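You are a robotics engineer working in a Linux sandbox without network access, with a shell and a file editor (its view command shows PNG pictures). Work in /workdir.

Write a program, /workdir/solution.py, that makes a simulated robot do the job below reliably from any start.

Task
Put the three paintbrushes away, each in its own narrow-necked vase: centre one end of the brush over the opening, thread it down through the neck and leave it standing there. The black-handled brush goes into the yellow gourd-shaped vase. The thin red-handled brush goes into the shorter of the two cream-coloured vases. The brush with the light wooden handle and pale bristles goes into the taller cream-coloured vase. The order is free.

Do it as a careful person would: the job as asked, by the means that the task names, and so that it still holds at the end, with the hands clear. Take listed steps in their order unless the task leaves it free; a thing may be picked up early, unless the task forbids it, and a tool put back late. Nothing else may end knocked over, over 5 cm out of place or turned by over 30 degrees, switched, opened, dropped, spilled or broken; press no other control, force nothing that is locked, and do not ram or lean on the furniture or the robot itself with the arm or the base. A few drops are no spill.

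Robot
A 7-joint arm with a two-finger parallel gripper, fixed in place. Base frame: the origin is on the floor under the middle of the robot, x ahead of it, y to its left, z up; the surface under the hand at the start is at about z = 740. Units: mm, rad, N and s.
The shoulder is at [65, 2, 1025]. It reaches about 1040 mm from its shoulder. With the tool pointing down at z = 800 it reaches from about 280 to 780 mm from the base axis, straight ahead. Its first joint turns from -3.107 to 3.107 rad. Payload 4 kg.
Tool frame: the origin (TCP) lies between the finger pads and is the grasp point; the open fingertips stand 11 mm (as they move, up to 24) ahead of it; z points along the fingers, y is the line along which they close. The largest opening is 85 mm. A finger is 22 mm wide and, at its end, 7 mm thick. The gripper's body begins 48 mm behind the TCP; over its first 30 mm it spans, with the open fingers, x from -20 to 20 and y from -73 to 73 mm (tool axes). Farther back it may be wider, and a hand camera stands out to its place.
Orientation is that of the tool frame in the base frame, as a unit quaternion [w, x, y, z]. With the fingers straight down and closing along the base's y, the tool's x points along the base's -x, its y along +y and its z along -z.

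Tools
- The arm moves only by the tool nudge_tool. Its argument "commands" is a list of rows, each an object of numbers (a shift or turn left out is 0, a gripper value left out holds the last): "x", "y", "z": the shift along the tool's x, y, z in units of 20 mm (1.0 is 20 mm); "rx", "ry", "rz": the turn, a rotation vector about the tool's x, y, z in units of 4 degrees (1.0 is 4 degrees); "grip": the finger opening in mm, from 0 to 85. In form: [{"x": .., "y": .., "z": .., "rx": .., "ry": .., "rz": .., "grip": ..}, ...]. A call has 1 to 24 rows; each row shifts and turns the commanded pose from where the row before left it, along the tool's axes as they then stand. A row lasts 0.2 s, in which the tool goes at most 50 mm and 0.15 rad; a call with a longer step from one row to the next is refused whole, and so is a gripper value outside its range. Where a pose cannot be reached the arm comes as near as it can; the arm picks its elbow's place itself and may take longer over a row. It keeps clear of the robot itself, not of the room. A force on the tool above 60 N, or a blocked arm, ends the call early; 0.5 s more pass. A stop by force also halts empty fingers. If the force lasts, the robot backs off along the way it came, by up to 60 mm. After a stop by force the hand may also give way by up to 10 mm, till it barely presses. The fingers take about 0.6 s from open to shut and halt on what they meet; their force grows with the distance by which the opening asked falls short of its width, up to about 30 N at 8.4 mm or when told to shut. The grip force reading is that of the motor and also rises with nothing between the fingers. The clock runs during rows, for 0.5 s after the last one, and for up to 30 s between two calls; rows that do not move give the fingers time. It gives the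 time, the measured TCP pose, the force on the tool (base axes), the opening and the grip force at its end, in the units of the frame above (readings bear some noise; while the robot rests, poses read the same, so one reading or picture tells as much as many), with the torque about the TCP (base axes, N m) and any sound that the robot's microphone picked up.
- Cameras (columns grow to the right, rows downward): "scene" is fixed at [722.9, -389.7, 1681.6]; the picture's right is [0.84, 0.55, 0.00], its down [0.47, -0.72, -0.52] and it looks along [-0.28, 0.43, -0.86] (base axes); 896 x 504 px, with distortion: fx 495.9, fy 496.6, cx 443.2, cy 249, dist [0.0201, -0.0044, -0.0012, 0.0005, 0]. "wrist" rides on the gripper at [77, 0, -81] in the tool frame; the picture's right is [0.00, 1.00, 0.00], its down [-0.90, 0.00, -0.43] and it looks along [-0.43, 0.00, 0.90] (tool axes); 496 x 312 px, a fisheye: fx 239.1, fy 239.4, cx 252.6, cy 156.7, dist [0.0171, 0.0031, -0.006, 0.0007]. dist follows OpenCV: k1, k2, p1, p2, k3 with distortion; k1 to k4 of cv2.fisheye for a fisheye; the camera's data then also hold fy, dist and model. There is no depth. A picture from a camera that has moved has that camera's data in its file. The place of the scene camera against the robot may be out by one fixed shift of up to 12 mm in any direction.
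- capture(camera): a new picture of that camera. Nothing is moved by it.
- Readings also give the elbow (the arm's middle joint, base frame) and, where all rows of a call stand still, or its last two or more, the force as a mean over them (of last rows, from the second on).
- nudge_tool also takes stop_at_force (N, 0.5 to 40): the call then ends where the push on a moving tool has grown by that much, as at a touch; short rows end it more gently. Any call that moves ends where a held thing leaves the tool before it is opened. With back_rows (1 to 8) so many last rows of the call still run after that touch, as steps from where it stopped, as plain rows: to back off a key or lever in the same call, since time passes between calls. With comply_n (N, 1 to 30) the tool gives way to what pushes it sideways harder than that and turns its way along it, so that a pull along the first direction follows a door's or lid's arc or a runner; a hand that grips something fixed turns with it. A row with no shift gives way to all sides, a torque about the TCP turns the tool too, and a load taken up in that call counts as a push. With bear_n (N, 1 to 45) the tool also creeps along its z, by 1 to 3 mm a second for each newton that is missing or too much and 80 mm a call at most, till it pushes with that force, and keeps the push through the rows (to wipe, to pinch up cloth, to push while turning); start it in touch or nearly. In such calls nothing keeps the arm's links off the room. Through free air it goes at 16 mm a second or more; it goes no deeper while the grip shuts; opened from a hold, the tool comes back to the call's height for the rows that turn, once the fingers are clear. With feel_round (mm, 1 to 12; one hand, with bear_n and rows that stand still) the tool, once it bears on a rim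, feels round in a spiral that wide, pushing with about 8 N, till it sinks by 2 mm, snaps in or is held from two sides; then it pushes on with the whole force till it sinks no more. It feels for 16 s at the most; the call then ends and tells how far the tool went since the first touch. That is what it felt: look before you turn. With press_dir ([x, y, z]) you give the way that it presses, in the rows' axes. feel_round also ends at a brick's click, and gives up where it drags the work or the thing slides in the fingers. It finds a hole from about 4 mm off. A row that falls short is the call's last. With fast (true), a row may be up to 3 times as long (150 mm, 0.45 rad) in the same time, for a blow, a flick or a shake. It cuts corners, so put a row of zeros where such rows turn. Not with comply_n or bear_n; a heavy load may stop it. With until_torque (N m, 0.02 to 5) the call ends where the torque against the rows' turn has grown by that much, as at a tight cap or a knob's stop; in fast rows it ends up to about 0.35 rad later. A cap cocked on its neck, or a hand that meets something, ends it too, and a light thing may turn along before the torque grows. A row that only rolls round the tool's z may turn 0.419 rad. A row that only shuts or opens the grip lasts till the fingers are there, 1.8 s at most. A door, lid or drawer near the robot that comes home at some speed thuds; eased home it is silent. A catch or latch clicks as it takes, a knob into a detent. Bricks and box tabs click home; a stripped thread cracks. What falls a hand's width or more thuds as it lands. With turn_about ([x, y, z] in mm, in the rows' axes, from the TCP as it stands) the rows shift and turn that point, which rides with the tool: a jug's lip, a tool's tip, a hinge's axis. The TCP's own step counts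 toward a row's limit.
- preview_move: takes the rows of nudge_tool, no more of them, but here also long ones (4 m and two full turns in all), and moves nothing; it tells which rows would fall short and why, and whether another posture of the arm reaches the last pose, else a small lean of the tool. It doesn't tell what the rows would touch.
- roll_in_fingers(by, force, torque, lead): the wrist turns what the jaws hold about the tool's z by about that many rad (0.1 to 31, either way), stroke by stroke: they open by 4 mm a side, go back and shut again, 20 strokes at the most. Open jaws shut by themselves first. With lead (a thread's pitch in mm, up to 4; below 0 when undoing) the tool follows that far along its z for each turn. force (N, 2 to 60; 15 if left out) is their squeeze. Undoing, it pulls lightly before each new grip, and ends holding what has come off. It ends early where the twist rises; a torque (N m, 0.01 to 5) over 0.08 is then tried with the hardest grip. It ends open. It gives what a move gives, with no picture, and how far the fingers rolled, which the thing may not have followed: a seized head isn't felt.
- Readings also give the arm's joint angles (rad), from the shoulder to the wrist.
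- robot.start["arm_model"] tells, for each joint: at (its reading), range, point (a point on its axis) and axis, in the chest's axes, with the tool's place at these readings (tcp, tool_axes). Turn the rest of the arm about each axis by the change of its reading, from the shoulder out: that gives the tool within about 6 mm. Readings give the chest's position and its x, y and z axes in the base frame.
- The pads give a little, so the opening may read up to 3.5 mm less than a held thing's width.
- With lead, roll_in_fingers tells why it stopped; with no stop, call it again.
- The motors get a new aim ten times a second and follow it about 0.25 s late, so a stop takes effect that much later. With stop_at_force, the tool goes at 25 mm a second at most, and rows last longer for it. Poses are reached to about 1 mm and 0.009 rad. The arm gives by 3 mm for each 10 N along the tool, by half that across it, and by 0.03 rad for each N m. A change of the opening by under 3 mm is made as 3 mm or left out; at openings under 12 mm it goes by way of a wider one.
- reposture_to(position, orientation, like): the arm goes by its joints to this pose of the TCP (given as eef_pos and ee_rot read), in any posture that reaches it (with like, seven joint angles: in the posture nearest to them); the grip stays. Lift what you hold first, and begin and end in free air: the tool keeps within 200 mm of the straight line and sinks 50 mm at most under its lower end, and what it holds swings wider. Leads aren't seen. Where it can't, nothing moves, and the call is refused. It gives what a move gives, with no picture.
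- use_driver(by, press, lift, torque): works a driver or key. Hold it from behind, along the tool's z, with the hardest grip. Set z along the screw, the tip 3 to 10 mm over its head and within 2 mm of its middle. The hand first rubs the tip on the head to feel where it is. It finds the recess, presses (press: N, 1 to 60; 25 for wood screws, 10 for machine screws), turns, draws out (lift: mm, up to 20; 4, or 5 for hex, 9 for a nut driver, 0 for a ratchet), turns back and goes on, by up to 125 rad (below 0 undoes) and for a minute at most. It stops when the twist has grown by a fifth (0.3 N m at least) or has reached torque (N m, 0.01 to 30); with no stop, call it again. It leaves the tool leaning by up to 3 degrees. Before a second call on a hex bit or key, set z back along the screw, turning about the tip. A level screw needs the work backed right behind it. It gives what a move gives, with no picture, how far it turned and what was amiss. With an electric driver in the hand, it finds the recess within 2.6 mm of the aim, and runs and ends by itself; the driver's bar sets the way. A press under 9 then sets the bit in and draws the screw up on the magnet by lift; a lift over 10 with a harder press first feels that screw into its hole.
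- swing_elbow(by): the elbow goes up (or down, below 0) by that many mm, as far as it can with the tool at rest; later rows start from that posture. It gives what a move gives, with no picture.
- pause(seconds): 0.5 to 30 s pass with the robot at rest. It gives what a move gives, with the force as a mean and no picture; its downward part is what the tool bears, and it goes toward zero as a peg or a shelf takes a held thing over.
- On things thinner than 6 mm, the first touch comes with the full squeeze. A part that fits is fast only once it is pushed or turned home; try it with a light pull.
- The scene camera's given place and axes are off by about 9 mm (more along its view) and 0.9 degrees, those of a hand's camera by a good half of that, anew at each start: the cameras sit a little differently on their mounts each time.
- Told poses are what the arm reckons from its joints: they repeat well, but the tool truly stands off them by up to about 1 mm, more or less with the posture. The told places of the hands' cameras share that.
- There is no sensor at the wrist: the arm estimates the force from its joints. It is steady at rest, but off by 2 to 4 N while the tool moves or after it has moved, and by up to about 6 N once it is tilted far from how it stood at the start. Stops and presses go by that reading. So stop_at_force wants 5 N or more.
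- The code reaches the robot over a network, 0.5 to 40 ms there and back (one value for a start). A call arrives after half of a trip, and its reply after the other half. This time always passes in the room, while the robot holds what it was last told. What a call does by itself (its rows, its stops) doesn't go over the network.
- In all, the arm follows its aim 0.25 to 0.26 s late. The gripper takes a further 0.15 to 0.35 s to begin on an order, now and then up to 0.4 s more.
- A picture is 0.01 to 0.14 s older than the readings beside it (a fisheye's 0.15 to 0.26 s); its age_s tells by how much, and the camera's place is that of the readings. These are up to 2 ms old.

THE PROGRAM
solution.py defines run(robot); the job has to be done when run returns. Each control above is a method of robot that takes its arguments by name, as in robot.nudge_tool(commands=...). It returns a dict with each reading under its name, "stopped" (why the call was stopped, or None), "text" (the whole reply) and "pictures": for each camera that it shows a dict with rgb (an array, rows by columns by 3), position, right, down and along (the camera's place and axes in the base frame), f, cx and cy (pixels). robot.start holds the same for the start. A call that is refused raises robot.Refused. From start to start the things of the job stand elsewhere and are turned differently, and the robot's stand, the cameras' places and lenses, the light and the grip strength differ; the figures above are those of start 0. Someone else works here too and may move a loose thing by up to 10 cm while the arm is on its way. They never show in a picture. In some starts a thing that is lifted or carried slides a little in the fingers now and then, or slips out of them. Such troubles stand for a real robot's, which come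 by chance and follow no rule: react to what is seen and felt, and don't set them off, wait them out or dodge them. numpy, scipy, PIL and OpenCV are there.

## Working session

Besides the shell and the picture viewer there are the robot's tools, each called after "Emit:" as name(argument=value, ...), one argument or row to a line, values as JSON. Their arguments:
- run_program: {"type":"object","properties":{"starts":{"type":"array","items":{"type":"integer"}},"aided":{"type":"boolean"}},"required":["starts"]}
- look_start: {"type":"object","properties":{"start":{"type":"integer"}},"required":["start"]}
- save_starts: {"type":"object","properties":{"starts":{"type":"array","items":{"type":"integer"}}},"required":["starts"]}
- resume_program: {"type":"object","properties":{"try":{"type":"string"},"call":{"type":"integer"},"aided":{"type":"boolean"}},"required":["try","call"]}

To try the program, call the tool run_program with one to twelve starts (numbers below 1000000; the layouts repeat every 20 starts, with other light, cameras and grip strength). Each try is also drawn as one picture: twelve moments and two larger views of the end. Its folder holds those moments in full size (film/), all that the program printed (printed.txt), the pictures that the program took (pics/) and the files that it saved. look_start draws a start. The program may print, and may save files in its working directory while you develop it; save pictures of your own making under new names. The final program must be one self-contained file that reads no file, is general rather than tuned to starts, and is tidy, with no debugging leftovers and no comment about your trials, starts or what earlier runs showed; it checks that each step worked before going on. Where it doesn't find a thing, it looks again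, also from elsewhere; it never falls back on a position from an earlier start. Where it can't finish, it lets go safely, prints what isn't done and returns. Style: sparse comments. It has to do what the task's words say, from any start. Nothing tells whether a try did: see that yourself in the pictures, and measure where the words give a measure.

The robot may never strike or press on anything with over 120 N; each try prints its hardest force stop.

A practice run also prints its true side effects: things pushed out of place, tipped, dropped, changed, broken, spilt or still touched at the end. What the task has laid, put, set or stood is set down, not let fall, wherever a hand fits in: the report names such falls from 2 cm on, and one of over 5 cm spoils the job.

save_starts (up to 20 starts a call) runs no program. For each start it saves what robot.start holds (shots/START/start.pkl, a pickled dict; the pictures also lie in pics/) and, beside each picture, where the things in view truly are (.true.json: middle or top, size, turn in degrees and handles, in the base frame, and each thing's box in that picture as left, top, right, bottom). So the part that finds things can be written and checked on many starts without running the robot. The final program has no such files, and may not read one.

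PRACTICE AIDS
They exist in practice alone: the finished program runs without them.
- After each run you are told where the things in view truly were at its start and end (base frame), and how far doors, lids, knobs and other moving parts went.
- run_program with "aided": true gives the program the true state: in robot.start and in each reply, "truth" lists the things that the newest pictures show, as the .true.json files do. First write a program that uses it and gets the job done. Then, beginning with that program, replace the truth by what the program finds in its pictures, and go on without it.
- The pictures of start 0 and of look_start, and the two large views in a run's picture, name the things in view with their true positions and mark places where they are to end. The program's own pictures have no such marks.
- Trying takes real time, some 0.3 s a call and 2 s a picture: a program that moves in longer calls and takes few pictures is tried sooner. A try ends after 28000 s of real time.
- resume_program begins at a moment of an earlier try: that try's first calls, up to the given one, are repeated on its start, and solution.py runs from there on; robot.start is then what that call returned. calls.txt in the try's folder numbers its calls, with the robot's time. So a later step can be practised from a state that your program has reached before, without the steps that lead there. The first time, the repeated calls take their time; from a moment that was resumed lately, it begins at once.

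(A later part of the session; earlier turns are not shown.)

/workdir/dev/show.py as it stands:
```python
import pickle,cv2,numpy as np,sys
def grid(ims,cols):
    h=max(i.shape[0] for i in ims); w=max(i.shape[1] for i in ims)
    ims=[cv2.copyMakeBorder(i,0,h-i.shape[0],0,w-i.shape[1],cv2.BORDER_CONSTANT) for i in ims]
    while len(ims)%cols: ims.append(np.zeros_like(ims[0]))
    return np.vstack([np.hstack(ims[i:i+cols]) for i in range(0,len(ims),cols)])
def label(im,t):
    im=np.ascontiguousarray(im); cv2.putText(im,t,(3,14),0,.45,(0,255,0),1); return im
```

```bash
cd /workdir/dev; cat p_vase.py p_brush.py p_hold.py
```

```text
def ring(count):
    angle = np.arange(count) * 2 * np.pi / count
    return np.column_stack([np.cos(angle), np.sin(angle), np.zeros(count)])


def outline_of(name, step=3.0):
    knots = np.array(VASES[name]["outline"], float)
    height = np.linspace(0, knots[-1, 0], int(knots[-1, 0] / step) + 1)
    return np.column_stack([height, PchipInterpolator(*knots.T)(height)])


OUTLINES = {name: outline_of(name) for name in VASES}


def vase_contour(view, name, xy):
    """Edges of a vase as this view sees them: offsets from its foot, normals, and 1 where dark lies inside."""
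    vase, outline = VASES[name], OUTLINES[name]
    top, eye = outline[-1, 0], view.eye - [*xy, TABLE]
    circle = ring(48)

    def shadow(points):
        return eye[:2] + (points[..., :2] - eye[:2]) * eye[2] / (eye[2] - points[..., 2:])

    points = outline[:, 1, None, None] * circle + outline[:, 0, None, None] * UP
    centres, radii = shadow(outline[:, :1] * UP), outline[:, 1] * eye[2] / (eye[2] - outline[:, 0])
    outer = (np.linalg.norm(shadow(points)[:, :, None] - centres, axis=-1) > radii - 0.02).all(-1)
    outer[:2] = False
    normals = np.broadcast_to(circle, points.shape)[outer]
    lip = circle * vase["lip"] + top * UP
    throat = circle * vase["throat"][1] + vase["throat"][0] * UP
    open_to_view = np.linalg.norm(shadow(throat) - centres[-1], axis=1) < radii[-1] - 6
    offsets = np.vstack([points[outer], lip, throat[open_to_view]])
    return offsets, np.vstack([normals, circle, circle[open_to_view]]), np.arange(len(offsets)) >= outer.sum()


def find_edges(view, points, normals, rising, reach):
    """Nearest strong edge across each point: its pixel, the direction across it, its shift and its strength."""
    uv = view.project(points)
    along = view.project(points + np.cross(UP, normals)) - uv
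    across = along[:, ::-1] * [1, -1] / np.linalg.norm(along, axis=1, keepdims=True)
    across *= np.sign(((view.project(points + normals) - uv) * across).sum(1))[:, None]
    t = np.arange(-reach - 1.5, reach + 1.6, 0.5)
    track = uv[:, None] + t[:, None] * across[:, None]
    lab = sample(view.lab, track)
    change = lab[:, 4:] - lab[:, :-4]
    strength = np.where(rising[:, None], np.maximum(change[..., 0], 0), np.linalg.norm(change, axis=2))
    peak = (strength[:, 1:-1] >= strength[:, :-2]) & (strength[:, 1:-1] > strength[:, 2:])
    t, rows = t[3:-3], np.arange(len(uv))
    i = (peak * strength[:, 1:-1] * np.exp(-(t / reach) ** 2)).argmax(1)
    a, b, c = (strength[rows, i + k] for k in range(3))
    shift = t[i] + 0.25 * (a - c) / np.minimum(a - 2 * b + c, -1e-6) * peak[rows, i]
    strength = np.where(sample(view.free, track).min(1) > 0.99, b * peak[rows, i], np.nan)
    return uv + shift[:, None] * across, across, shift, strength


def fit_vases(sightings, places, reaches, mount=None):
    """Move the vases, and the camera's mount if given, until their contours lie on the pictures' edges."""
    names = list(places)
    x = np.concatenate([[*places[n], 0, 0] for n in names] + ([] if mount is None else [mount]))
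    for reach in reaches:
        matches = []
        for view, name in sightings:
            k = 4 * names.index(name)
            offsets, normals, rising = vase_contour(view, name, x[k:k + 2])
            depth = 1 - offsets[:, 2:] / VASES[name]["outline"][-1][0]
            points = offsets + [*x[k:k + 2], TABLE] + depth * [*x[k + 2:k + 4], 0]
            uv, across, _, strength = find_edges(view, points, normals, rising, reach)
            ok = strength > 2
            matches.append((view, k, offsets[ok], depth[ok], uv[ok], across[ok], strength[ok] / (strength[ok] + 8)))

        def errors(x):
            out = [np.array([x[k + 2:k + 4] for k in range(0, 4 * len(names), 4)]).ravel() * 0.5]
            if mount is not None:
                mount[:] = x[-6:]
                out.append(mount / MOUNT_SPREAD)
            for view, k, offsets, depth, uv, across, weight in matches:
                points = offsets + [*x[k:k + 2], TABLE] + depth * [*x[k + 2:k + 4], 0]
                out.append(weight * ((view.project(points) - uv) * across).sum(1))
            return np.concatenate(out)

        x = least_squares(errors, x, loss="cauchy", f_scale=0.15 * reach + 0.2, x_scale="jac", max_nfev=8).x
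        errors(x)
    return {n: x[4 * i:4 * i + 2] for i, n in enumerate(names)}


def vase_match(view, name, xy):
    """How well a vase at this place explains the picture, from 0 to 1."""
    offsets, normals, rising = vase_contour(view, name, xy)
    _, _, shift, strength = find_edges(view, offsets + [*xy, TABLE], normals, rising, 2.5)
    seen = ~np.isnan(strength)
    if min(seen[rising].mean(), seen[~rising].mean()) < 0.35:
        return None
    support = np.nan_to_num(strength / (strength + 4)) * np.exp(-(shift / 1.5) ** 2)
    belly = view.project(offsets[seen & ~rising] * [0.75, 0.75, 1] + [*xy, TABLE])
    L, _, b = sample(view.lab, belly).T
    if (np.median(b / (L + 16)) > 0.45) != VASES[name]["yellow"]:
        return 0.0
    return np.sqrt(support[seen & rising].mean() * support[seen & ~rising].mean())


def rim_peaks(view, name, corner, size, count=5):
    """Places where a thin bright ring of the rim's size surrounds something darker."""
    vase, cell = VASES[name], 1.5
    top, radius = vase["outline"][-1]
    lab, ok = view.plan_view(corner - 30, size + 60, top, cell)
    grad = np.array(np.gradient(cv2.GaussianBlur(np.log(lab[..., 0] + 10), (0, 0), 0.8)))
    grad *= ok / (np.hypot(*grad) + 0.03)
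    offset = np.mgrid[-20:21, -20:21] * cell
    r = np.hypot(*offset) + 1e-6
    inner, outer = (np.exp(-(r - at) ** 2 / 2) for at in (vase["lip"], radius + 0.5))
    kernel = (inner / inner.sum() - 0.7 * outer / outer.sum()) * offset / r
    response = sum(cv2.filter2D(g.astype(np.float32), -1, k) for g, k in zip(grad, kernel))[20:-20, 20:-20]
    peaks = np.argwhere((response == cv2.dilate(response, np.ones((15, 15)))) & (response > 0.25))
    return [corner + cell * p for p in sorted(peaks, key=lambda p: -response[tuple(p)])[:count]]



def spot_vase(views, name, corner, size):
    """The sightings (view, place) of a vase that agree best with each other."""
    spots = [(vase_match(view, name, xy) or 0, view, xy) for view in views for xy in rim_peaks(view, name, corner, size)]
    spots = sorted((spot for spot in spots if spot[0] > 0.25), key=lambda spot: spot[0])
    groups = [{view: (match, xy) for match, view, xy in spots if np.linalg.norm(xy - spot[2]) < 22} for spot in spots]
    best = max(groups, key=lambda group: sum(match ** 3 for match, _ in group.values()), default={})
    return [(view, xy) for view, (_, xy) in best.items()]


def calibrate(spots, mount):
    """Find the camera's true mount from the vases' rims as seen from several sides; gives the vases' places."""
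    names = list(spots)
    rims = [(view, i, view.project(np.array([*xy, TABLE + OUTLINES[n][-1, 0]])))
            for i, n in enumerate(names) for view, xy in spots[n]]

    def errors(x):
        mount[:] = x[:6]
        places = [np.array([*x[6 + 2 * i:8 + 2 * i], TABLE + OUTLINES[n][-1, 0]]) for i, n in enumerate(names)]
        return np.concatenate([mount / MOUNT_SPREAD] + [view.project(places[i]) - uv for view, i, uv in rims])

    guess = np.concatenate([mount] + [np.median([xy for _, xy in spots[n]], 0) for n in names])
    x = least_squares(errors, guess, loss="soft_l1", x_scale="jac").x
    errors(x)
    places = {n: x[6 + 2 * i:8 + 2 * i] for i, n in enumerate(names)}
    return fit_vases([(view, n) for n in names for view, _ in spots[n]], places, (4, 3, 2), mount)


def find_mouth(views, name, xy):
    """The place of a vase whose mouth shows between the fingers near xy, or None."""
    height, radius = VASES[name]["throat"]
    top, rim = VASES[name]["outline"][-1]
    shifts = np.array([(x, y, 0) for x in range(-12, 13) for y in range(-12, 13)])
    centres = (shifts + [*xy, TABLE])[:, None]
    means = []
    for points in (np.vstack([ring(16) * radius * share for share in (0.4, 0.75)]) + height * UP, ring(32) * (rim - 1) + top * UP):
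        total, count = 0, 1e-6
        for view in views:
            uv = view.project(centres + points)
            free = sample(view.free, uv) > 0.99
            total, count = total + (np.log(sample(view.lab, uv)[..., 0] + 16) * free).sum(1), count + free.sum(1)
        means.append(np.where(count > 0.6 * len(points), total / count, np.nan))
    contrast = np.nan_to_num(means[1] - means[0])
    rough = xy + shifts[contrast.argmax(), :2]
    fine = fit_vases([(view, name) for view in views], {name: rough}, (3, 2))[name]
    find_mouth.dbg = contrast.max(), rough - xy, fine - xy
    return fine if contrast.max() > 0.5 else None


def mouth_change(pairs, name, xy):
    """The share of a vase's mouth that looks different in pairs of earlier and later views."""
    top, rim = VASES[name]["outline"][-1]
    points = np.vstack([ring(40) * radius for radius in np.arange(4, rim + 1, 2)]) + [*xy, TABLE + top]
    shares = []
    for pair in pairs:
        uvs = [view.project(points) for view in pair]
        if min(sample(view.free, uv).min() for view, uv in zip(pair, uvs)) > 0.99:
            before, after = (tones(sample(view.lab, uv)) for view, uv in zip(pair, uvs))
            change = after - before - np.median(after - before, 0)
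            shares.append(np.mean(unlike(change, np.array([0.15, 0.05, 0.06])) > 0.5))
    mouth_change.dbg = shares
    return np.median(shares) if shares else 0.0


P=dict(c0=.12,c1=.03,c2=.04,s0=.25,s1=.035,s2=.05,k=.18,b=.15,u=.1,w=2)
def tones(lab):
    """Log brightness and two hues that do not depend on the strength of the light."""
    light = lab[..., :1] + 16
    return np.concatenate([np.log(light), lab[..., 1:] / light], -1)


def table_tone(views):
    plans = [view.plan_view(np.array([380, -150]), (250, 650), 0, 5) for view in views]
    return np.median(np.concatenate([tones(lab[ok]) for lab, ok in plans]), 0)


def length_of(name):
    return BRUSHES[name]["parts"][-1][0]


def unlike(difference, spread):
    square = ((difference / spread) ** 2).sum(-1)
    return square / (square + 3)


class TableMap:
    """The table from above at 1 mm a cell, merged from views, without what the vases hide."""

    def __init__(self, views, corner, size, tone, obstacles):
        self.corner, total, weights = corner, 0, 1e-9
        for view in views:
            lab, ok = view.plan_view(corner, size, 6, 1)
            eye, ok = view.eye - [*corner, TABLE + 6], ok.astype(np.uint8)
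            for xy, outline in obstacles.values():
                for height, radius in outline[outline[:, 0] < eye[2] - 10]:
                    scale = eye[2] / (eye[2] + 6 - height)
                    centre = eye[:2] + (xy - corner - eye[:2]) * scale
                    cv2.circle(ok, (int(centre[1]), int(centre[0])), int((radius + 3) * scale), 0, -1)
            x, y = np.ogrid[:ok.shape[0], :ok.shape[1]]
            weight = ok * (300 * eye[2] / ((x - eye[0]) ** 2 + (y - eye[1]) ** 2 + eye[2] ** 2)) ** 4
            total, weights = total + weight[..., None] * (tones(lab) - tone), weights + weight
        self.tones = cv2.blur((total / weights[..., None]).astype(np.float32), (2, 2), anchor=(0, 0))
        self.seen = (weights > 1e-4).astype(np.float32)

    def score(self, name, poses):
        """How much like this brush the strips at these poses (middle x, y and heading to the bristles) look."""
        parts, length = BRUSHES[name]["parts"], length_of(name)
        along = np.arange(2, length, 4.0)
        index = np.searchsorted([end for end, _, _ in parts], along)
        half, expected = (np.array([part[k] for part in parts])[index] for k in (1, 2))
        across = np.column_stack([-half - 3, -0.55 * half, 0 * half, 0.55 * half, half + 3])
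        cos, sin = np.cos(poses[:, 2, None, None]), np.sin(poses[:, 2, None, None])
        along = (along - length / 2)[:, None]
        x = poses[:, 0, None, None] - self.corner[0] + along * cos - across * sin
        y = poses[:, 1, None, None] - self.corner[1] + along * sin + across * cos
        uv = np.stack([y, x], -1).reshape(len(poses), -1, 2)
        tone = sample(self.tones, uv).reshape(x.shape + (3,))
        seen = sample(self.seen, uv).reshape(x.shape).min(2) > 0.99
        inside = tone[:, :, 1:4].mean(2)
        left, right = ((tone[:, :, k] - inside) / np.float32([P['c0'], P['c1'], P['c2']]) for k in (0, 4))
        share = np.clip((left * (left - right)).sum(2) / (((left - right) ** 2).sum(2) + 1e-6), 0, 1)
        ridge = unlike(left + share[..., None] * (right - left), 1)
        fit = 1 - unlike(inside - expected, np.array([P['s0'], P['s1'], P['s2']]) + P['k'] * np.abs(expected))
        member = index[:, None] == np.arange(len(parts))
        by_part = ((seen * fit * (P['b'] + (1 - P['b']) * ridge)) @ member + P['u']) / (seen @ member.astype(float) + 1)
        weight = np.where(np.arange(len(parts)) == BRUSHES[name]["mark"], P['w'], 1)
        return np.exp(np.log(by_part + 1e-3) @ weight / weight.sum())

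    def refine(self, name, pose):
        steps = np.array(list(np.ndindex(3, 3, 3)), float) - 1
        for size in (3, 3, 3, 3, 2, 2, 1, 1, 1, 0.5, 0.5):
            cos, sin = np.cos(pose[2]), np.sin(pose[2])
            poses = pose + size * steps @ [[2 * cos, 2 * sin, 0], [-0.7 * sin, 0.7 * cos, 0], [0, 0, 0.01]]
            scores = self.score(name, poses)
            pose = poses[scores.argmax()]
        return scores.max(), pose

    def find(self, name):
        """The best (score, pose) for this brush."""
        parts, mark = BRUSHES[name]["parts"], BRUSHES[name]["mark"]
        tone = np.array(parts[mark][2])
        alike = self.seen * (1 - unlike(self.tones - tone, np.array([0.3, 0.035, 0.05]) + 0.18 * np.abs(tone)))
        blob = cv2.GaussianBlur(alike, (0, 0), 4) - cv2.GaussianBlur(alike, (0, 0), 14)
        peaks = np.argwhere((blob == cv2.dilate(blob, np.ones((9, 9)))) & (blob > 0.03))
        offset = (parts[mark - 1][0] + parts[mark][0] - length_of(name)) / 2
        angle, reach = (a.ravel() for a in np.meshgrid(np.radians(np.arange(0, 360, 3)), offset + np.array([-8, 0, 8])))
        guesses = []
        for peak in sorted(peaks, key=lambda peak: -blob[tuple(peak)])[:30]:
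            x, y = self.corner + peak
            poses = np.column_stack([x - reach * np.cos(angle), y - reach * np.sin(angle), angle])
            scores = self.score(name, poses)
            guesses.append((scores.max(), poses[scores.argmax()]))
        guesses = sorted(guesses, key=lambda guess: -guess[0])[:8]
        self.dbg = [self.refine(name, pose) for _, pose in guesses]
        return max(self.dbg, key=lambda guess: guess[0], default=(-1, None))

    def room(self):
        """Distance from the nearest thing or edge, within the stretch of table in front of the robot."""
        fine = cv2.GaussianBlur(self.tones, (0, 0), 2)
        bare = (unlike(fine - cv2.GaussianBlur(self.tones, (0, 0), 8), np.array([0.08, 0.02, 0.03])) < 0.35) & (self.seen > 0)
        x, y = self.cells()
        bare &= (x > 375) & (x < 720) & (y > -190) & (y < 520)
        return cv2.distanceTransform(bare.astype(np.uint8), cv2.DIST_L2, 5)

    def cells(self):
        return np.indices(self.seen.shape) + self.corner[:, None, None]

    def distance(self, middle, half):
        """Distance of each cell from the line between middle - half and middle + half."""
        offset = np.moveaxis(self.cells(), 0, -1) - middle
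        return np.linalg.norm(offset - np.clip(offset @ half / (half @ half), -1, 1)[..., None] * half, axis=-1).astype(np.float32)


def hand_pose(name, pose, grasp):
    """Where the tool stands when its shut fingers touch the table round a brush that lies at pose."""
    R = tool_axes(pose[2] + (np.pi if grasp.side < 0 else 0), grasp.lean)
    p = [*pose[:2], 0] + heading(pose[2]) * (grasp.along - length_of(name) / 2) - R @ [5 * np.sign(grasp.lean), 0, 21]
    p[2] = TABLE + 11 * abs(np.sin(grasp.lean)) + 24 * np.cos(grasp.lean)
    return p, R


def look_pose(target, height, yaw, side=0.0):
    """The tool's pose that puts the camera this high over a target, beside it by side times as much."""
    R = tool_axes(yaw, -0.3)
    return target + height * (UP - side * R[:, 1]) - R @ CAMERA, R


class Held:
    """A brush in the fingers: the pinched point of its axis and the way to its tip, in the tool's frame."""

    def __init__(self, name, pose, grasp, p, R):
        self.name, self.grasp = name, grasp
        self.pinch = ([*pose[:2], TABLE + 5] + heading(pose[2]) * (grasp.along - length_of(name) / 2) - p) @ R * [1, 0, 1]
        way = -heading(pose[2]) @ R * [1, 0, 1]
        self.way = way / np.linalg.norm(way)

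    def spheres(self, spare=0.0):
        """Spheres that cover the brush, grown by spare times their distance from the fingers."""
        ends, halves, _ = zip(*BRUSHES[self.name]["parts"])
        along = np.arange(0, ends[-1], 4.0)
        out = self.grasp.along - along
        return np.column_stack([self.pinch + out[:, None] * self.way, np.take(halves, np.searchsorted(ends, along)) + spare * abs(out)])

    def upright(self, tip, yaw):
        """The tool's pose in which the brush hangs straight down with its tip at this point."""
        forward = np.cross([0, 1, 0], self.way)
        forward /= np.linalg.norm(forward)
        R = np.column_stack([-UP, heading(yaw), np.cross(-UP, heading(yaw))]) @ [self.way, forward, np.cross(self.way, forward)]
        return tip + UP * self.grasp.along - R @ self.pinch, R

    def find_tip(self, views):
        """The way to the tip, from pictures in which only what lies behind the handle changes: (score, way)."""
        view = views[-1]
        fingers = (view.free == 0) & (abs(np.indices(view.free.shape)[1] - view.centre[0]) < 60)
        labs = [v.lab + np.float32([16, 0, 0]) for v in views]
        labs = [lab * np.median(labs[-1][fingers, 0] / lab[fingers, 0]) for lab in labs]
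        change = np.sqrt(np.var(labs, axis=0) @ np.float32([1, 0.3, 0.3]))
        angle, skew = (a.ravel() for a in np.meshgrid(self.grasp.lean + np.radians(np.arange(-12, 32, 0.4)), np.arange(-0.024, 0.025, 0.003)))
        ways = np.column_stack([-np.cos(angle), skew, np.sin(angle)])
        along = np.linspace(0, self.grasp.along - 35, 50)
        points = view.p + (self.pinch + (self.grasp.along - along)[:, None] * ways[:, None]) @ view.R.T
        uv = view.project(points)
        half = np.interp(along, (0, 120), BRUSHES[self.name]["taper"]) * view.focal[0] / np.linalg.norm(points - view.eye, axis=2)
        ridge = 0
        for side in (1, -1):
            inner, outer = (sample(change, uv + side * reach[..., None] * [1, 0]) for reach in (np.maximum(half - 2, 0), half + 2))
            ridge = ridge + np.clip((outer - inner) / (outer + 3), 0, 1)
        rows = -np.gradient(uv[..., 1], axis=1)
        score = ((ridge - 0.3) * rows).sum(1) - 5000 * skew ** 2
        self.dbg = change / 30
        return score.max(), ways[score.argmax()] / np.linalg.norm(ways[score.argmax()])
```

```bash
cd /workdir/dev; cat p_job.py dbg.py data2.py
```

```text
class Job:
    def __init__(self, robot):
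        self.arm = Arm(robot)
        self.plan = self.arm.plan
        self.mount = np.zeros(6)
        self.vases, self.lying, self.doubted, self.filled = {}, {}, {}, set()
        self.tone = self.map = self.held = self.first_views = None

    def picture(self):
        arm = self.arm
        arm.rest()
        picture = arm.robot.capture(camera="wrist")["pictures"]["wrist"]
        return View(picture, arm.p, arm.R, arm.width, self.mount, self.held.spheres() if self.held else ())

    def look(self, xy, height, yaws, side=0.0):
        """A picture from over a point of the table, or None if the hand cannot get there."""
        poses = [look_pose(np.array([*xy, TABLE]), height, yaw, side) for yaw in yaws]
        if self.arm.enter([[pose] for pose in poses if self.plan.hand_gap(*pose) > 15]) is None:
            return None
        return self.picture()

    def survey(self, stations):
        views = {(x, y): self.look((x, y), 450, yaw + np.array([0, 0.3, -0.3])) for x, y, yaw in stations}
        return {station: view for station, view in views.items() if view}

    def note_vase(self, name, xy):
        outline = OUTLINES[name]
        if name in self.filled:
            top, end = outline[-1, 0], next(length_of(b) for b in BRUSHES if BRUSHES[b]["vase"] == name) + 10
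            outline = np.vstack([outline, [(h, 20 + (h - top) / 4) for h in np.arange(top + 4, end, 4)]])
        self.vases[name], self.plan.obstacles[name] = xy, (xy, outline)

    def get_bearings(self):
        """Find the vases, the camera's true mount and the brushes."""
        self.first_views = {}
        for stations in (STATIONS, OTHER_STATIONS):
            self.first_views.update(self.survey(stations))
            views = list(self.first_views.values())
            for _ in range(1):
                spots = {name: spots for name in VASES if (spots := spot_vase(views, name, CORNER, SIZE))}
                for name, xy in (calibrate(spots, self.mount) if spots else {}).items():
                    if sum((vase_match(view, name, xy) or 0) > 0.45 for view in views) >= 2:
                        self.note_vase(name, xy)
            if len(self.vases) == len(VASES):
                break
        self.tone = table_tone(views)
        self.find_brushes(views)

    def find_brushes(self, views):
        self.map = TableMap(views, CORNER, SIZE, self.tone, self.plan.obstacles)
        found = {name: self.map.find(name) for name in BRUSHES}
        self.lying = {name: pose for name, (score, pose) in found.items() if score > BRUSHES[name]["least"]}

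    def sight(self, name, views, xy):
        """The brush's pose in these close views, within a hand's move of xy, or None."""
        score, pose = TableMap(views, xy - 230, (460, 460), self.tone, self.plan.obstacles).find(name)
        return pose if score > BRUSHES[name]["least"] else None

    def seek_brush(self, name, xy):
        """Look for a brush near xy, then all over the table, then from other sides."""
        self.arm.grip(85)
        self.lying.pop(name, None)
        if xy is not None:
            views = [self.look(xy + [0, y], 330, np.arange(8) * np.pi / 4) for y in (-50, 50)]
            pose = self.sight(name, [view for view in views if view], xy) if any(views) else None
            if pose is not None:
                self.lying[name] = pose
        for stations in (STATIONS, OTHER_STATIONS):
            if name not in self.lying:
                self.find_brushes(list(self.survey(stations).values()))
        return name in self.lying

    def seek_vase(self, name):
        """Find a vase again that is not where it was."""
        xy, views = self.vases[name], []
        for side in (0.4, -0.4, 0.2, -0.2):
            views += filter(None, [self.look(xy, 470, np.arange(8) * np.pi / 4, side)])
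            spots = spot_vase(views, name, xy - 160, np.array([320, 320]))
            if len(spots) >= 2:
                place = fit_vases([(view, name) for view, _ in spots], {name: spots[0][1]}, (4, 3, 2))[name]
                if max(vase_match(view, name, place) or 0 for view, _ in spots) > 0.45:
                    return self.note_vase(name, place)
        raise Setback(f"the {name} was not found")

    def pick_paths(self, name, pose, grasps, margin):
        """The grasps that keep the hand clear, each with its path down to the table."""
        options = []
        for grasp in grasps:
            p, R = hand_pose(name, pose, grasp)
            path = [(p + UP * height, R) for height in (130, 190, 90, 60, 30, 0)]
            if min(self.plan.hand_gap(*step) for step in path) > margin:
                options.append((grasp, path))
        return options

    def hover(self, name, choices):
        """Go over the brush, ready for one of the first kind of grasps that can be made; gives it, or None."""
        for grasps, margin in choices:
            options = self.pick_paths(name, self.lying[name], grasps, margin)
            index = self.arm.enter([path for _, path in options])
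            if index is not None:
                return options[index][0]
        return None

    def pick(self, name, grasp):
        """Take up the brush over which the hand hovers."""
        arm, width = self.arm, BRUSHES[name]["width"]
        pose = self.sight(name, [self.picture()], self.lying[name][:2])
        if not near(pose, self.lying[name], 12):
            raise Setback("it is not where it was")
        p, R = hand_pose(name, pose, grasp)
        arm.grip(width + 18)
        if not arm.line(p + UP * 25, R):
            raise Setback("the hand did not get down to it")
        arm.line(p + UP * 5, R, step=4, stop_at_force=8)
        touched = not arm.line(p - UP * 5, step=0.8, stop_at_force=6) and arm.p[2] > p[2] - 3
        if arm.p[2] > p[2] + 3:
            raise Setback("the fingers met something above the table")
        arm.line(arm.p + UP * 1.2 if touched else p)
        if not near(self.sight(name, [self.picture()], pose[:2]), pose, 12) and not near(self.doubted.get(name), pose, 8):
            self.doubted[name] = pose
            raise Setback("it does not show between the fingers")
        held = Held(name, pose, grasp, arm.p, arm.R)
        arm.grip(0)
        if not 4 < arm.width < width + 3:
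            arm.grip(max(arm.width + 8, width + 18))
            raise Setback("the fingers did not shut on it")
        self.held, arm.holding, self.plan.load = held, True, held.spheres(0.12)
        arm.line(arm.p + UP * 20, step=8)
        arm.line(p + UP * 190, R)

    def let_go(self, width):
        self.held, self.arm.holding, self.plan.load = None, False, np.zeros((0, 4))
        self.arm.grip(width)

    def free_spots(self, name):
        """Poses on bare table, the roomiest first."""
        room = self.map.room()
        for other, pose in self.lying.items():
            if other != name:
                room = np.minimum(room, self.map.distance(pose[:2], heading(pose[2])[:2] * length_of(other) / 2))
        poses = np.array([(x, y, yaw) for x in range(440, 620, 30) for y in range(-100, 440, 30) for yaw in np.arange(12) * np.pi / 6])
        ways = np.column_stack([np.cos(poses[:, 2]), np.sin(poses[:, 2])])
        points = poses[:, None, :2] + np.linspace(-0.5, 0.5, 21)[:, None] * length_of(name) * ways[:, None]
        least = sample(room, (points - CORNER)[..., ::-1]).min(1)
        return [poses[i] for i in np.argsort(-least) if least[i] > 15]

    def lay_down(self):
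        """Lay the held brush where it can be taken by its head."""
        arm, name, grasp = self.arm, self.held.name, self.held.grasp
        load, self.plan.load, options = self.plan.load, np.zeros((0, 4)), []
        for pose in self.free_spots(name):
            again = self.pick_paths(name, pose, head_grasps(name)[:1], 25)
            down = self.pick_paths(name, pose, [grasp], 25) if again else []
            if down and self.plan.postures([again[0][1]], arm.q):
                options.append((pose, down[0][1][1:]))
                if len(options) == 12:
                    break
        self.plan.load = load
        index = arm.enter([path for _, path in options])
        if index is None:
            p, R = hand_pose(name, self.lying[name], grasp)
            if arm.enter([[(p + UP * height, R) for height in (190, 90, 0)]]) is None:
                raise Setback("no place to lay it down was reached")
        else:
            self.lying[name], (p, R) = options[index][0], options[index][1][-1]
        arm.line(p + UP * 30, R)
        arm.lower(p + UP * 1.5, 2, 8)
        self.let_go(arm.width + 14)
        arm.line(arm.p + UP * 130)

    def line_up(self, vase):
        """Go over the vase with the brush upright and see how it hangs; gives the hand's yaw, or None to do so again."""
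        arm, held = self.arm, self.held
        mouth = np.array([*self.vases[vase], TABLE + OUTLINES[vase][-1, 0]])
        options = []
        for yaw in np.radians(np.arange(0, 360, 15)):
            sweep = [held.upright(mouth + 35 * UP - back * heading(yaw), yaw) for back in SWEEP]
            down = [held.upright(mouth - depth * UP, yaw) for depth in np.linspace(0, self.depth(vase), 4)]
            p, R = down[-1]
            away = [(p - 50 * R[:, 2] + height * UP, R) for height in (20, 150)]
            if min(self.plan.hand_gap(*step, vase) for step in sweep + down + away[1:]) > 8:
                options.append((yaw, sweep + down + away))
        index = arm.enter([path for _, path in options])
        if index is None:
            raise Setback(f"the hand cannot get over the {vase}")
        yaw, path = options[index]
        views = []
        for step in path[:len(SWEEP)]:
            arm.line(*step)
            views.append(self.picture())
        score, way = held.find_tip(views)
        if score > 3:
            swung, held.way = np.linalg.norm(way - held.way), way
            self.plan.load = held.spheres(0.12)
            if swung > 0.07:
                return None
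        place = find_mouth(views, vase, self.vases[vase])
        if place is None:
            self.seek_vase(vase)
            return None
        if score <= 3:
            raise Setback("its tip was not seen")
        self.note_vase(vase, place)
        return yaw

    def depth(self, vase):
        """How far under the rim the tip goes: to the floor, or till the fingers are just over the rim."""
        return min(OUTLINES[vase][-1, 0] - 6, self.held.grasp.along - 20)

    def thread(self, vase):
        arm, held = self.arm, self.held
        for _ in range(5):
            yaw = self.line_up(vase)
            if yaw is not None:
                break
        else:
            raise Setback("it could not be lined up")
        mouth = np.array([*self.vases[vase], TABLE + OUTLINES[vase][-1, 0]])
        over, R = held.upright(mouth + 30 * UP, yaw)
        goal = held.upright(mouth - self.depth(vase) * UP, yaw)[0]
        arm.line(over, R)
        arm.line(over, R)
        for share in (0.35, 0.7, 1):
            if not arm.lower(over + share * (goal - over), 5, 8):
                break
        if arm.p[2] > goal[2] + 22:
            arm.line(over, R, step=10)
            raise Setback("it did not go down the neck")
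        arm.holding = False
        arm.grip(arm.width + 8)
        self.let_go(60)
        self.filled.add(vase)
        self.note_vase(vase, self.vases[vase])
        arm.line(arm.p - 50 * R[:, 2] + 20 * UP, step=10)
        arm.line(arm.p + 130 * UP)

    def rise(self):
        low = self.plan.lowest(self.arm.p, self.arm.R)
        if low < TABLE + 130:
            self.arm.line(self.arm.p + UP * (TABLE + 130 - low), step=15)

    def put_away(self, name):
        """Try till the brush is in its vase or cannot be found."""
        vase, failed, where = BRUSHES[name]["vase"], 0, None
        for _ in range(8):
            try:
                if self.held is None:
                    if name not in self.lying and not self.seek_brush(name, where):
                        return
                    self.arm.grip(60)
                    direct = [([grasp], 8) for grasp in head_grasps(name)] if failed % 4 != 3 else []
                    grasp = self.hover(name, direct + [(grasps, margin) for grasps in other_grasps(name) for margin in (20, 6)])
                    if grasp is None:
                        raise Setback("the hand cannot get at it")
                    self.pick(name, grasp)
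                if self.held.grasp in head_grasps(name) and failed % 4 != 2:
                    return self.thread(vase)
                self.lay_down()
                failed = 0
            except Setback as setback:
                print(f"{name}: {setback}")
                failed += 1
                if not self.arm.holding:
                    where = self.arm.p[:2] if self.held or name not in self.lying else self.lying[name][:2]
                    self.held, self.plan.load = None, np.zeros((0, 4))
                    self.lying.pop(name, None)
                self.rise()

    def crowding(self, name):
        if name not in self.lying:
            return np.inf
        return self.plan.hand_gap(*hand_pose(name, self.lying[name], head_grasps(name)[0]))

    def work(self):
        """Do the job; gives the brushes that are not in their vases."""
        self.get_bearings()
        left = list(BRUSHES)
        for _ in range(2):
            for name in sorted(left, key=self.crowding):
                if BRUSHES[name]["vase"] in self.vases:
                    self.put_away(name)
                    if self.held:
                        self.lay_down()
            self.arm.grip(85)
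            views = self.survey(STATIONS)
            pairs = [(self.first_views[station], view) for station, view in views.items() if station in self.first_views]
            self.filled = {vase for vase, xy in self.vases.items() if mouth_change(pairs, vase, xy) > 0.1}
            left = [name for name in BRUSHES if BRUSHES[name]["vase"] not in self.filled]
            if not left:
                break
            for vase, xy in self.vases.items():
                self.note_vase(vase, xy)
            self.find_brushes(list(views.values()))
        return left


def near(pose, other, distance):
    return pose is not None and np.linalg.norm(pose[:2] - other[:2]) < distance and np.cos(pose[2] - other[2]) > 0.99


def head_grasps(name):
    """Grasps from which the brush can be threaded, the best first."""
    return [Grasp(BRUSHES[name]["grip"], 1, np.radians(lean)) for lean in (22, 17, 28)]


def other_grasps(name):
    """Sets of grasps that serve to move the brush, those near its balance point first."""
    return [[Grasp(length_of(name) * share, side, np.radians(lean)) for share in shares for side in (1, -1) for lean in leans]
            for shares in ((0.6,), (0.5, 0.7), (0.35, 0.78)) for leans in ((0, 12, -12), (25, -25))]


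def run(robot):
    job = Job(robot)
    try:
        left = job.work()
    except (Setback, robot.Refused) as trouble:
        print(f"Stopped: {trouble}")
        left = [name for name in BRUSHES if BRUSHES[name]["vase"] not in job.filled]
    for name in left:
        print(f"Not done: the {name} is not in the {BRUSHES[name]['vase']}.")


import pickle, sys, traceback
NAMES={"black engobe brush":"black brush","slip brush":"wooden brush","art brush":"red brush","gourd vase":"gourd vase","bone-dry bud vase":"short cream vase","oatmeal glazed vase":"tall cream vase"}
np.set_printoptions(precision=1,suppress=True,linewidth=200)
_f=open("notes.txt","w"); _print=print; G=dict(t=0,T={},log=[],job=None)
def note(*a): _f.write("%6.1f "%G['t']+" ".join(map(str,a))+"\n"); _f.flush()
def print(*a): note("PRINT",*a); _print("%.0f"%G['t'],*a)
def _err(n,p):
    t=G['T'].get(n)
    if t is None or p is None: return p
    if n in VASES: return p-t['centre'][:2]
    a=np.radians(t['yaw']); d=p[:2]-t['centre'][:2]; return np.array([d@heading(a)[:2],d@heading(a+np.pi/2)[:2],(np.degrees(p[2]-a)+180)%360-180])
class Spy:
    def __init__(s,r): s.r=r; s.start=r.start; s.Refused=r.Refused; s.see(r.start)
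    def see(s,o):
        G['t']=o.get('time_s',G['t']); j=G['job']
        for t in o.get('truth',[]):
            n=NAMES.get(t['name'])
            if n:
                if n in G['T'] and np.abs(np.array(t['centre'])-G['T'][n]['centre']).max()>2.5 and not(j and j.held and j.held.name==n): note("moved",n,G['T'][n]['centre'],t['centre'],t['yaw'],t['tilt'])
                G['T'][n]=t
        if o.get('stopped'): note("stop",o['stopped'][:110],o.get('eef_pos'),o.get('contact_force'))
        G['last']=o
        return o
    def __getattr__(s,k):
        def f(**kw):
            try: return s.see(getattr(s.r,k)(**kw))
            except s.Refused as e: note("refused",k,str(e)[:150]); raise
        return f
def wrap(owner,name,after):
    f=owner[name] if isinstance(owner,dict) else getattr(owner,name)
    def g(*a,**k):
        r=f(*a,**k); after(r,*a,**k); return r
    if isinstance(owner,dict): owner[name]=g
    else: setattr(owner,name,g)
def _pic(v,j):
    st=[f.name for f in traceback.extract_stack() if f.name in vars(Job)]
    pic=dict(G['last']['pictures']['wrist']); pic['rgb']=cv2.imencode('.png',pic['rgb'])[1]
    h=j.held
    G['log'].append(dict(tag='/'.join(st),pic=pic,p=v.p,R=v.R,width=v.width,truth=dict(G['T']),time=G['t'],mount=j.mount.copy(),tone=j.tone,vases=dict(j.vases),filled=set(j.filled),lying=dict(j.lying),name=G.get('name'),held=h and dict(name=h.name,grasp=tuple(h.grasp),pinch=h.pinch,way=h.way)))
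wrap(Job,'picture',_pic)
wrap(Job,'note_vase',lambda r,j,n,xy:note("vase",n,xy,_err(n,xy)))
wrap(Job,'get_bearings',lambda r,j:note("mount",j.mount*[1,1,1,57,57,57],len(j.first_views)))
wrap(TableMap,'find',lambda r,m,n:note("find",n,m.seen.shape,"%.2f"%r[0],_err(n,r[1]),"next %.2f"%max([s for s,p in m.dbg if np.linalg.norm(p[:2]-r[1][:2])>40],default=0)))
_find=TableMap.find
def _cheat(m,n):
    s,p=_find(m,n); t=G['T'].get(n)
    if CHEAT and t and t['centre'][2]<760:
        c=np.array([*t['centre'][:2],np.radians(t['yaw'])]); inside=np.all(c[:2]>m.corner) and np.all(c[:2]<m.corner+m.seen.shape)
        if inside and (s<.26 or np.abs(_err(n,p)).max()>10): note("CHEAT",n); return .5,c
    return s,p
TableMap.find=_cheat; CHEAT=True
wrap(Job,'hover',lambda r,j,n,c:note("hover",n,r and (r.along,r.side,round(np.degrees(r.lean))),j.arm.q))
wrap(Job,'pick',lambda r,j,n,g:note("picked",n,j.arm.width))
wrap(Job,'lay_down',lambda r,j:note("laid",j.lying))
def _tip(r,h,views):
    t=G['T'].get(h.name); v=views[-1]; s=''
    if t:
        c=(np.array(t['centre'])-v.p)@v.R; s=f"centre err {c-(h.pinch+r[1]*(h.grasp.along-length_of(h.name)/2))} tilt {t['tilt']}"
    note("tip %.2f"%r[0],"angle %.1f was %.1f skew %.3f"%(np.degrees(np.arcsin(r[1][2])),np.degrees(np.arcsin(h.way[2])),r[1][1]),s)
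wrap(Held,'find_tip',_tip)
wrap(globals(),'find_mouth',lambda r,v,n,xy:note("mouth",n,getattr(find_mouth,'dbg',''),r if r is None else r-xy))
wrap(globals(),'mouth_change',lambda r,p,n,xy:note("change",n,"%.2f"%r,np.array(getattr(mouth_change,'dbg',[]))*100))
wrap(Arm,'lower',lambda r,a,p,s,f:note("lower",r,a.p-p))
_pa=Job.put_away
def _put(j,n):
    G['name']=n; note("=====",n); _pa(j,n); t=G['T']
    if n in t: note("end",n,np.array(t[n]['centre'])-t[BRUSHES[n]['vase']]['centre'],t[n]['tilt'])
Job.put_away=_put
wrap(Job,'__init__',lambda r,j,robot:G.update(job=j))
_run=run
def run(robot):
    try: _run(Spy(robot))
    except Exception: note(traceback.format_exc()); raise
    finally: pickle.dump(G['log'],open('log2.pkl','wb'))
import glob,os,pickle,time
from show import grid,label
np.set_printoptions(precision=2,suppress=True,linewidth=200)
def load(run,tag=''):
    out=[]
    for l in pickle.load(open(f'/workdir/runs/{run}/log2.pkl','rb')):
        if tag not in l['tag']: continue
        pic=dict(l['pic']); pic['rgb']=cv2.imdecode(pic['rgb'],1); h=None
        if l['held']:
            h=Held.__new__(Held); h.__dict__.update(l['held']); h.grasp=Grasp(*h.grasp)
        v=View(pic,l['p'],l['R'],l['width'],l['mount'],h.spheres() if h else ()); v.rgb=pic['rgb']; v.held=h; v.l=l; v.tag=l['tag']; v.truth=l['truth']; out.append(v)
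    return out
def runs(pat): return sorted(os.path.basename(os.path.dirname(p)) for p in glob.glob(f'/workdir/runs/{pat}/log2.pkl'))
def bgr(lab): return (np.clip(cv2.cvtColor(lab,cv2.COLOR_Lab2BGR),0,1)*255).astype(np.uint8)
def err(t,p):
    a=np.radians(t['yaw']); d=p[:2]-t['centre'][:2]; return np.array([d@heading(a)[:2],d@heading(a+np.pi/2)[:2],(np.degrees(p[2]-a)+180)%360-180])
```

```bash
cd /workdir/runs; ls; grep -H CHEAT 007*/notes.txt | head -40; echo; cat 007_start21/notes.txt | cut -c1-220
```

```text
002_start0
003_start18
004_start2
005_start0
005_start1
005_start10
005_start11
005_start12
005_start3
005_start4
005_start5
005_start6
005_start7
005_start8
005_start9
006_start0
006_start1
006_start2
006_start3
007_start20
007_start21
007_start22
007_start23
007_start24
007_start25
007_start26
007_start27
007_start28
007_start29
007_start20/notes.txt:  50.9 CHEAT red brush
007_start22/notes.txt: 109.1 CHEAT wooden brush
007_start22/notes.txt: 162.8 CHEAT red brush
007_start23/notes.txt:  61.9 CHEAT red brush
007_start23/notes.txt:  77.8 CHEAT red brush
007_start23/notes.txt:  87.0 CHEAT red brush
007_start24/notes.txt: 114.0 CHEAT black brush
007_start25/notes.txt: 193.1 CHEAT black brush
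007_start25/notes.txt: 202.2 CHEAT black brush
007_start26/notes.txt:  32.7 CHEAT black brush
007_start26/notes.txt: 186.2 CHEAT black brush
007_start27/notes.txt:  33.6 CHEAT wooden brush
007_start27/notes.txt: 165.6 CHEAT wooden brush
007_start27/notes.txt: 197.9 CHEAT wooden brush
007_start28/notes.txt:  61.2 CHEAT wooden brush
007_start28/notes.txt: 234.7 CHEAT black brush
007_start28/notes.txt: 243.7 CHEAT black brush

  30.8 vase gourd vase [703.6  -3.4] [-1.4  1.6]
  30.8 vase short cream vase [ 388.3 -149.9] [0.3 2.1]
  30.8 vase tall cream vase [705.8 276.3] [-1.2  2.3]
  30.8 find red brush (641, 1081) 0.57 [1.9 1.4 0.6] next 0.28
  30.8 find wooden brush (641, 1081) 0.60 [ 1.6 -0.2 -0.7] next 0.43
  30.8 find black brush (641, 1081) 0.42 [-0.3  3.7 -0.4] next 0.29
  30.8 mount [ 9.6 -0.7  9.9  0.3  0.2  0.2] 8
  30.8 ===== black brush
  40.9 hover black brush (152, 1, 22) [ 0.3  0.8  0.1  1.1 -0.1  1.5 -0.2]
  41.9 find black brush (461, 461) 0.39 [ 0.2 -1.1  1.9] next 0.22
  49.3 stop stopped in row 11: the force on the tool changed by as much as was asked; the commanded pose now lies on the r [515.0, 184.0, 765.9] [0.1, 0.2, -1.5]
  51.0 find black brush (461, 461) 0.40 [-4.1  0.9  1.4] next 0.24
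  55.6 picked black brush 11.9
  70.3 tip 26.91 angle 19.2 was 22.0 skew -0.012 centre err [0.6 0.1 0.8] tilt 88
  70.3 mouth gourd vase (np.float64(1.3763266546211308), array([1., 1.]), array([0.7, 0.1])) [0.7 0.1]
  70.3 vase gourd vase [704.3  -3.3] [-0.7  1.7]
  74.9 lower True [-1.   0.9 -0.1]
  77.8 lower True [ 0.2 -1.4  0.3]
  80.3 lower True [1.2 0.4 0.1]
  83.0 vase gourd vase [704.3  -3.3] [-0.7  1.7]
  87.2 end black brush [ 1.  4. 26.] 91
  87.2 ===== red brush
  95.7 hover red brush (132, 1, 22) [ 0.2  0.7 -0.1  1.4  0.3  1.4  0.4]
  96.7 find red brush (461, 461) 0.53 [-3.1 -0.7  0.6] next 0.27
 105.1 stop stopped in row 12: the force on the tool changed by as much as was asked; the commanded pose now lies on the r [502.9, 53.2, 766.0] [0.4, -1.7, -1.6]
 106.8 find red brush (461, 461) 0.53 [-3.5  1.4  0.9] next 0.30
 111.5 picked red brush 9.2
 126.1 tip 17.50 angle 16.4 was 21.8 skew 0.012 centre err [2.8 0.2 0.3] tilt 90
 135.2 tip 14.55 angle 14.4 was 16.4 skew 0.009 centre err [ 3.3 -0.4  0.2] tilt 95
 135.2 mouth short cream vase (np.float64(0.6778108723596605), array([-4.,  4.]), array([-3.9,  4.3])) [-3.9  4.3]
 135.2 vase short cream vase [ 384.4 -145.6] [-3.6  6.4]
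 139.2 lower True [-0.7  0.8 -1.5]
 141.7 moved short cream vase [388.0, -152.0, 797.0] [386.0, -158.0, 797.0] 89.0 0
 141.7 lower True [-0.1  0.5  0.6]
 144.0 moved short cream vase [386.0, -158.0, 797.0] [384.0, -165.0, 797.0] 90.0 0
 144.0 lower True [ 0.3 -0.5  0.4]
 146.4 moved red brush [391.0, -111.0, 820.0] [360.0, -88.0, 744.0] -137.0 72
 146.4 vase short cream vase [ 384.4 -145.6] [ 0.4 19.4]
 149.8 end red brush [-24.  77. -53.] 72
 149.8 ===== wooden brush
 157.9 moved tall cream vase [707.0, 274.0, 815.0] [792.0, 236.0, 815.0] -144.0 0
 157.9 hover wooden brush (120.0, 1, -25) [ 0.8  1.1 -0.1  0.5 -0.4  1.4  1.5]
 158.9 find wooden brush (461, 461) 0.72 [ 0.  -0.   0.1] next 0.31
 166.7 stop stopped in row 12: the force on the tool changed by as much as was asked; the commanded pose now lies on the r [477.2, 589.1, 765.2] [-1.3, -1.9, -1.4]
 168.4 find wooden brush (461, 461) 0.62 [ 1.3 -2.7  1.7] next 0.20
 173.0 picked wooden brush 11.1
 181.6 lower True [ 0.   0.4 -0. ]
 184.4 laid {'red brush': array([488.3,  42.3,   0.8]), 'wooden brush': array([560. , 290. ,   2.1]), 'black brush': array([454.5, 183.6,   0. ])}
 190.2 hover wooden brush (158, 1, 22) [0.9 0.8 0.1 1.1 0.3 1.3 1.2]
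 191.2 find wooden brush (461, 461) 0.68 [ 0.2 -2.1  0. ] next 0.24
 199.0 stop stopped in row 11: the force on the tool changed by as much as was asked; the commanded pose now lies on the r [531.1, 344.4, 765.2] [-0.2, 0.0, 0.4]
 200.7 find wooden brush (461, 461) 0.59 [-0.1 -1.4  0.3] next 0.18
 205.1 picked wooden brush 18.1
 218.8 tip 47.09 angle 17.6 was 22.1 skew 0.003 centre err [ 0.7 -0.5  3.5] tilt 89
 228.5 tip 63.50 angle 20.4 was 17.6 skew -0.009 centre err [-0.7 -0.1  0.1] tilt 93
 228.5 mouth tall cream vase (np.float64(0.2063241095115078), array([-1., -4.]), array([-0.5, -3.8])) None
 239.2 vase tall cream vase [792.3 238.1] [0.3 2.1]
 239.2 PRINT wooden brush: the hand cannot get over the tall cream vase
 239.2 PRINT wooden brush: the hand cannot get over the tall cream vase
 248.9 lower True [ 0.2 -0.3  0.3]
 251.6 laid {'red brush': array([488.3,  42.3,   0.8]), 'wooden brush': array([560. , 290. ,   5.2]), 'black brush': array([454.5, 183.6,   0. ])}
 253.7 hover wooden brush (158, 1, 22) [ 0.3  0.8  0.1  1.1 -0.4  1.3 -1.1]
 254.7 find wooden brush (461, 461) 0.67 [-1.2 -0.6  0.7] next 0.31
 262.6 stop stopped in row 13: the force on the tool changed by as much as was asked; the commanded pose now lies on the r [590.7, 238.4, 765.0] [-0.3, 0.0, -1.4]
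 264.3 find wooden brush (461, 461) 0.51 [-1.5  0.6  0.7] next 0.29
 268.7 picked wooden brush 18.1
 268.7 PRINT wooden brush: the hand cannot get over the tall cream vase
 268.7 PRINT wooden brush: the hand cannot get over the tall cream vase
 275.6 lower True [-0.7 -0.2 -0.5]
 278.4 laid {'red brush': array([488.3,  42.3,   0.8]), 'wooden brush': array([560. , 290. ,   5.2]), 'black brush': array([454.5, 183.6,   0. ])}
 280.2 hover wooden brush (158, 1, 22) [ 0.3  0.8  0.1  1.1 -0.4  1.3 -1.1]
 281.2 find wooden brush (461, 461) 0.64 [-2.2 -1.1  0.1] next 0.30
 289.2 stop stopped in row 13: the force on the tool changed by as much as was asked; the commanded pose now lies on the r [589.1, 237.4, 765.0] [-0.2, -0.9, -0.5]
 290.9 find wooden brush (461, 461) 0.52 [-3.  -0.1  0. ] next 0.28
 295.3 picked wooden brush 18.1
 295.3 PRINT wooden brush: the hand cannot get over the tall cream vase
 295.3 end wooden brush [-233.   53.  121.] 2
 302.1 lower True [-0.1  0.  -0.6]
 304.7 laid {'red brush': array([488.3,  42.3,   0.8]), 'wooden brush': array([560. , 290. ,   5.2]), 'black brush': array([454.5, 183.6,   0. ])}
 342.9 change gourd vase 0.62 [62.2 55.3 61.6 63.4]
 342.9 change short cream vase 0.79 [76.1 81.7 79.4]
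 342.9 change tall cream vase 0.38 [37.7 41.4 32. ]
```

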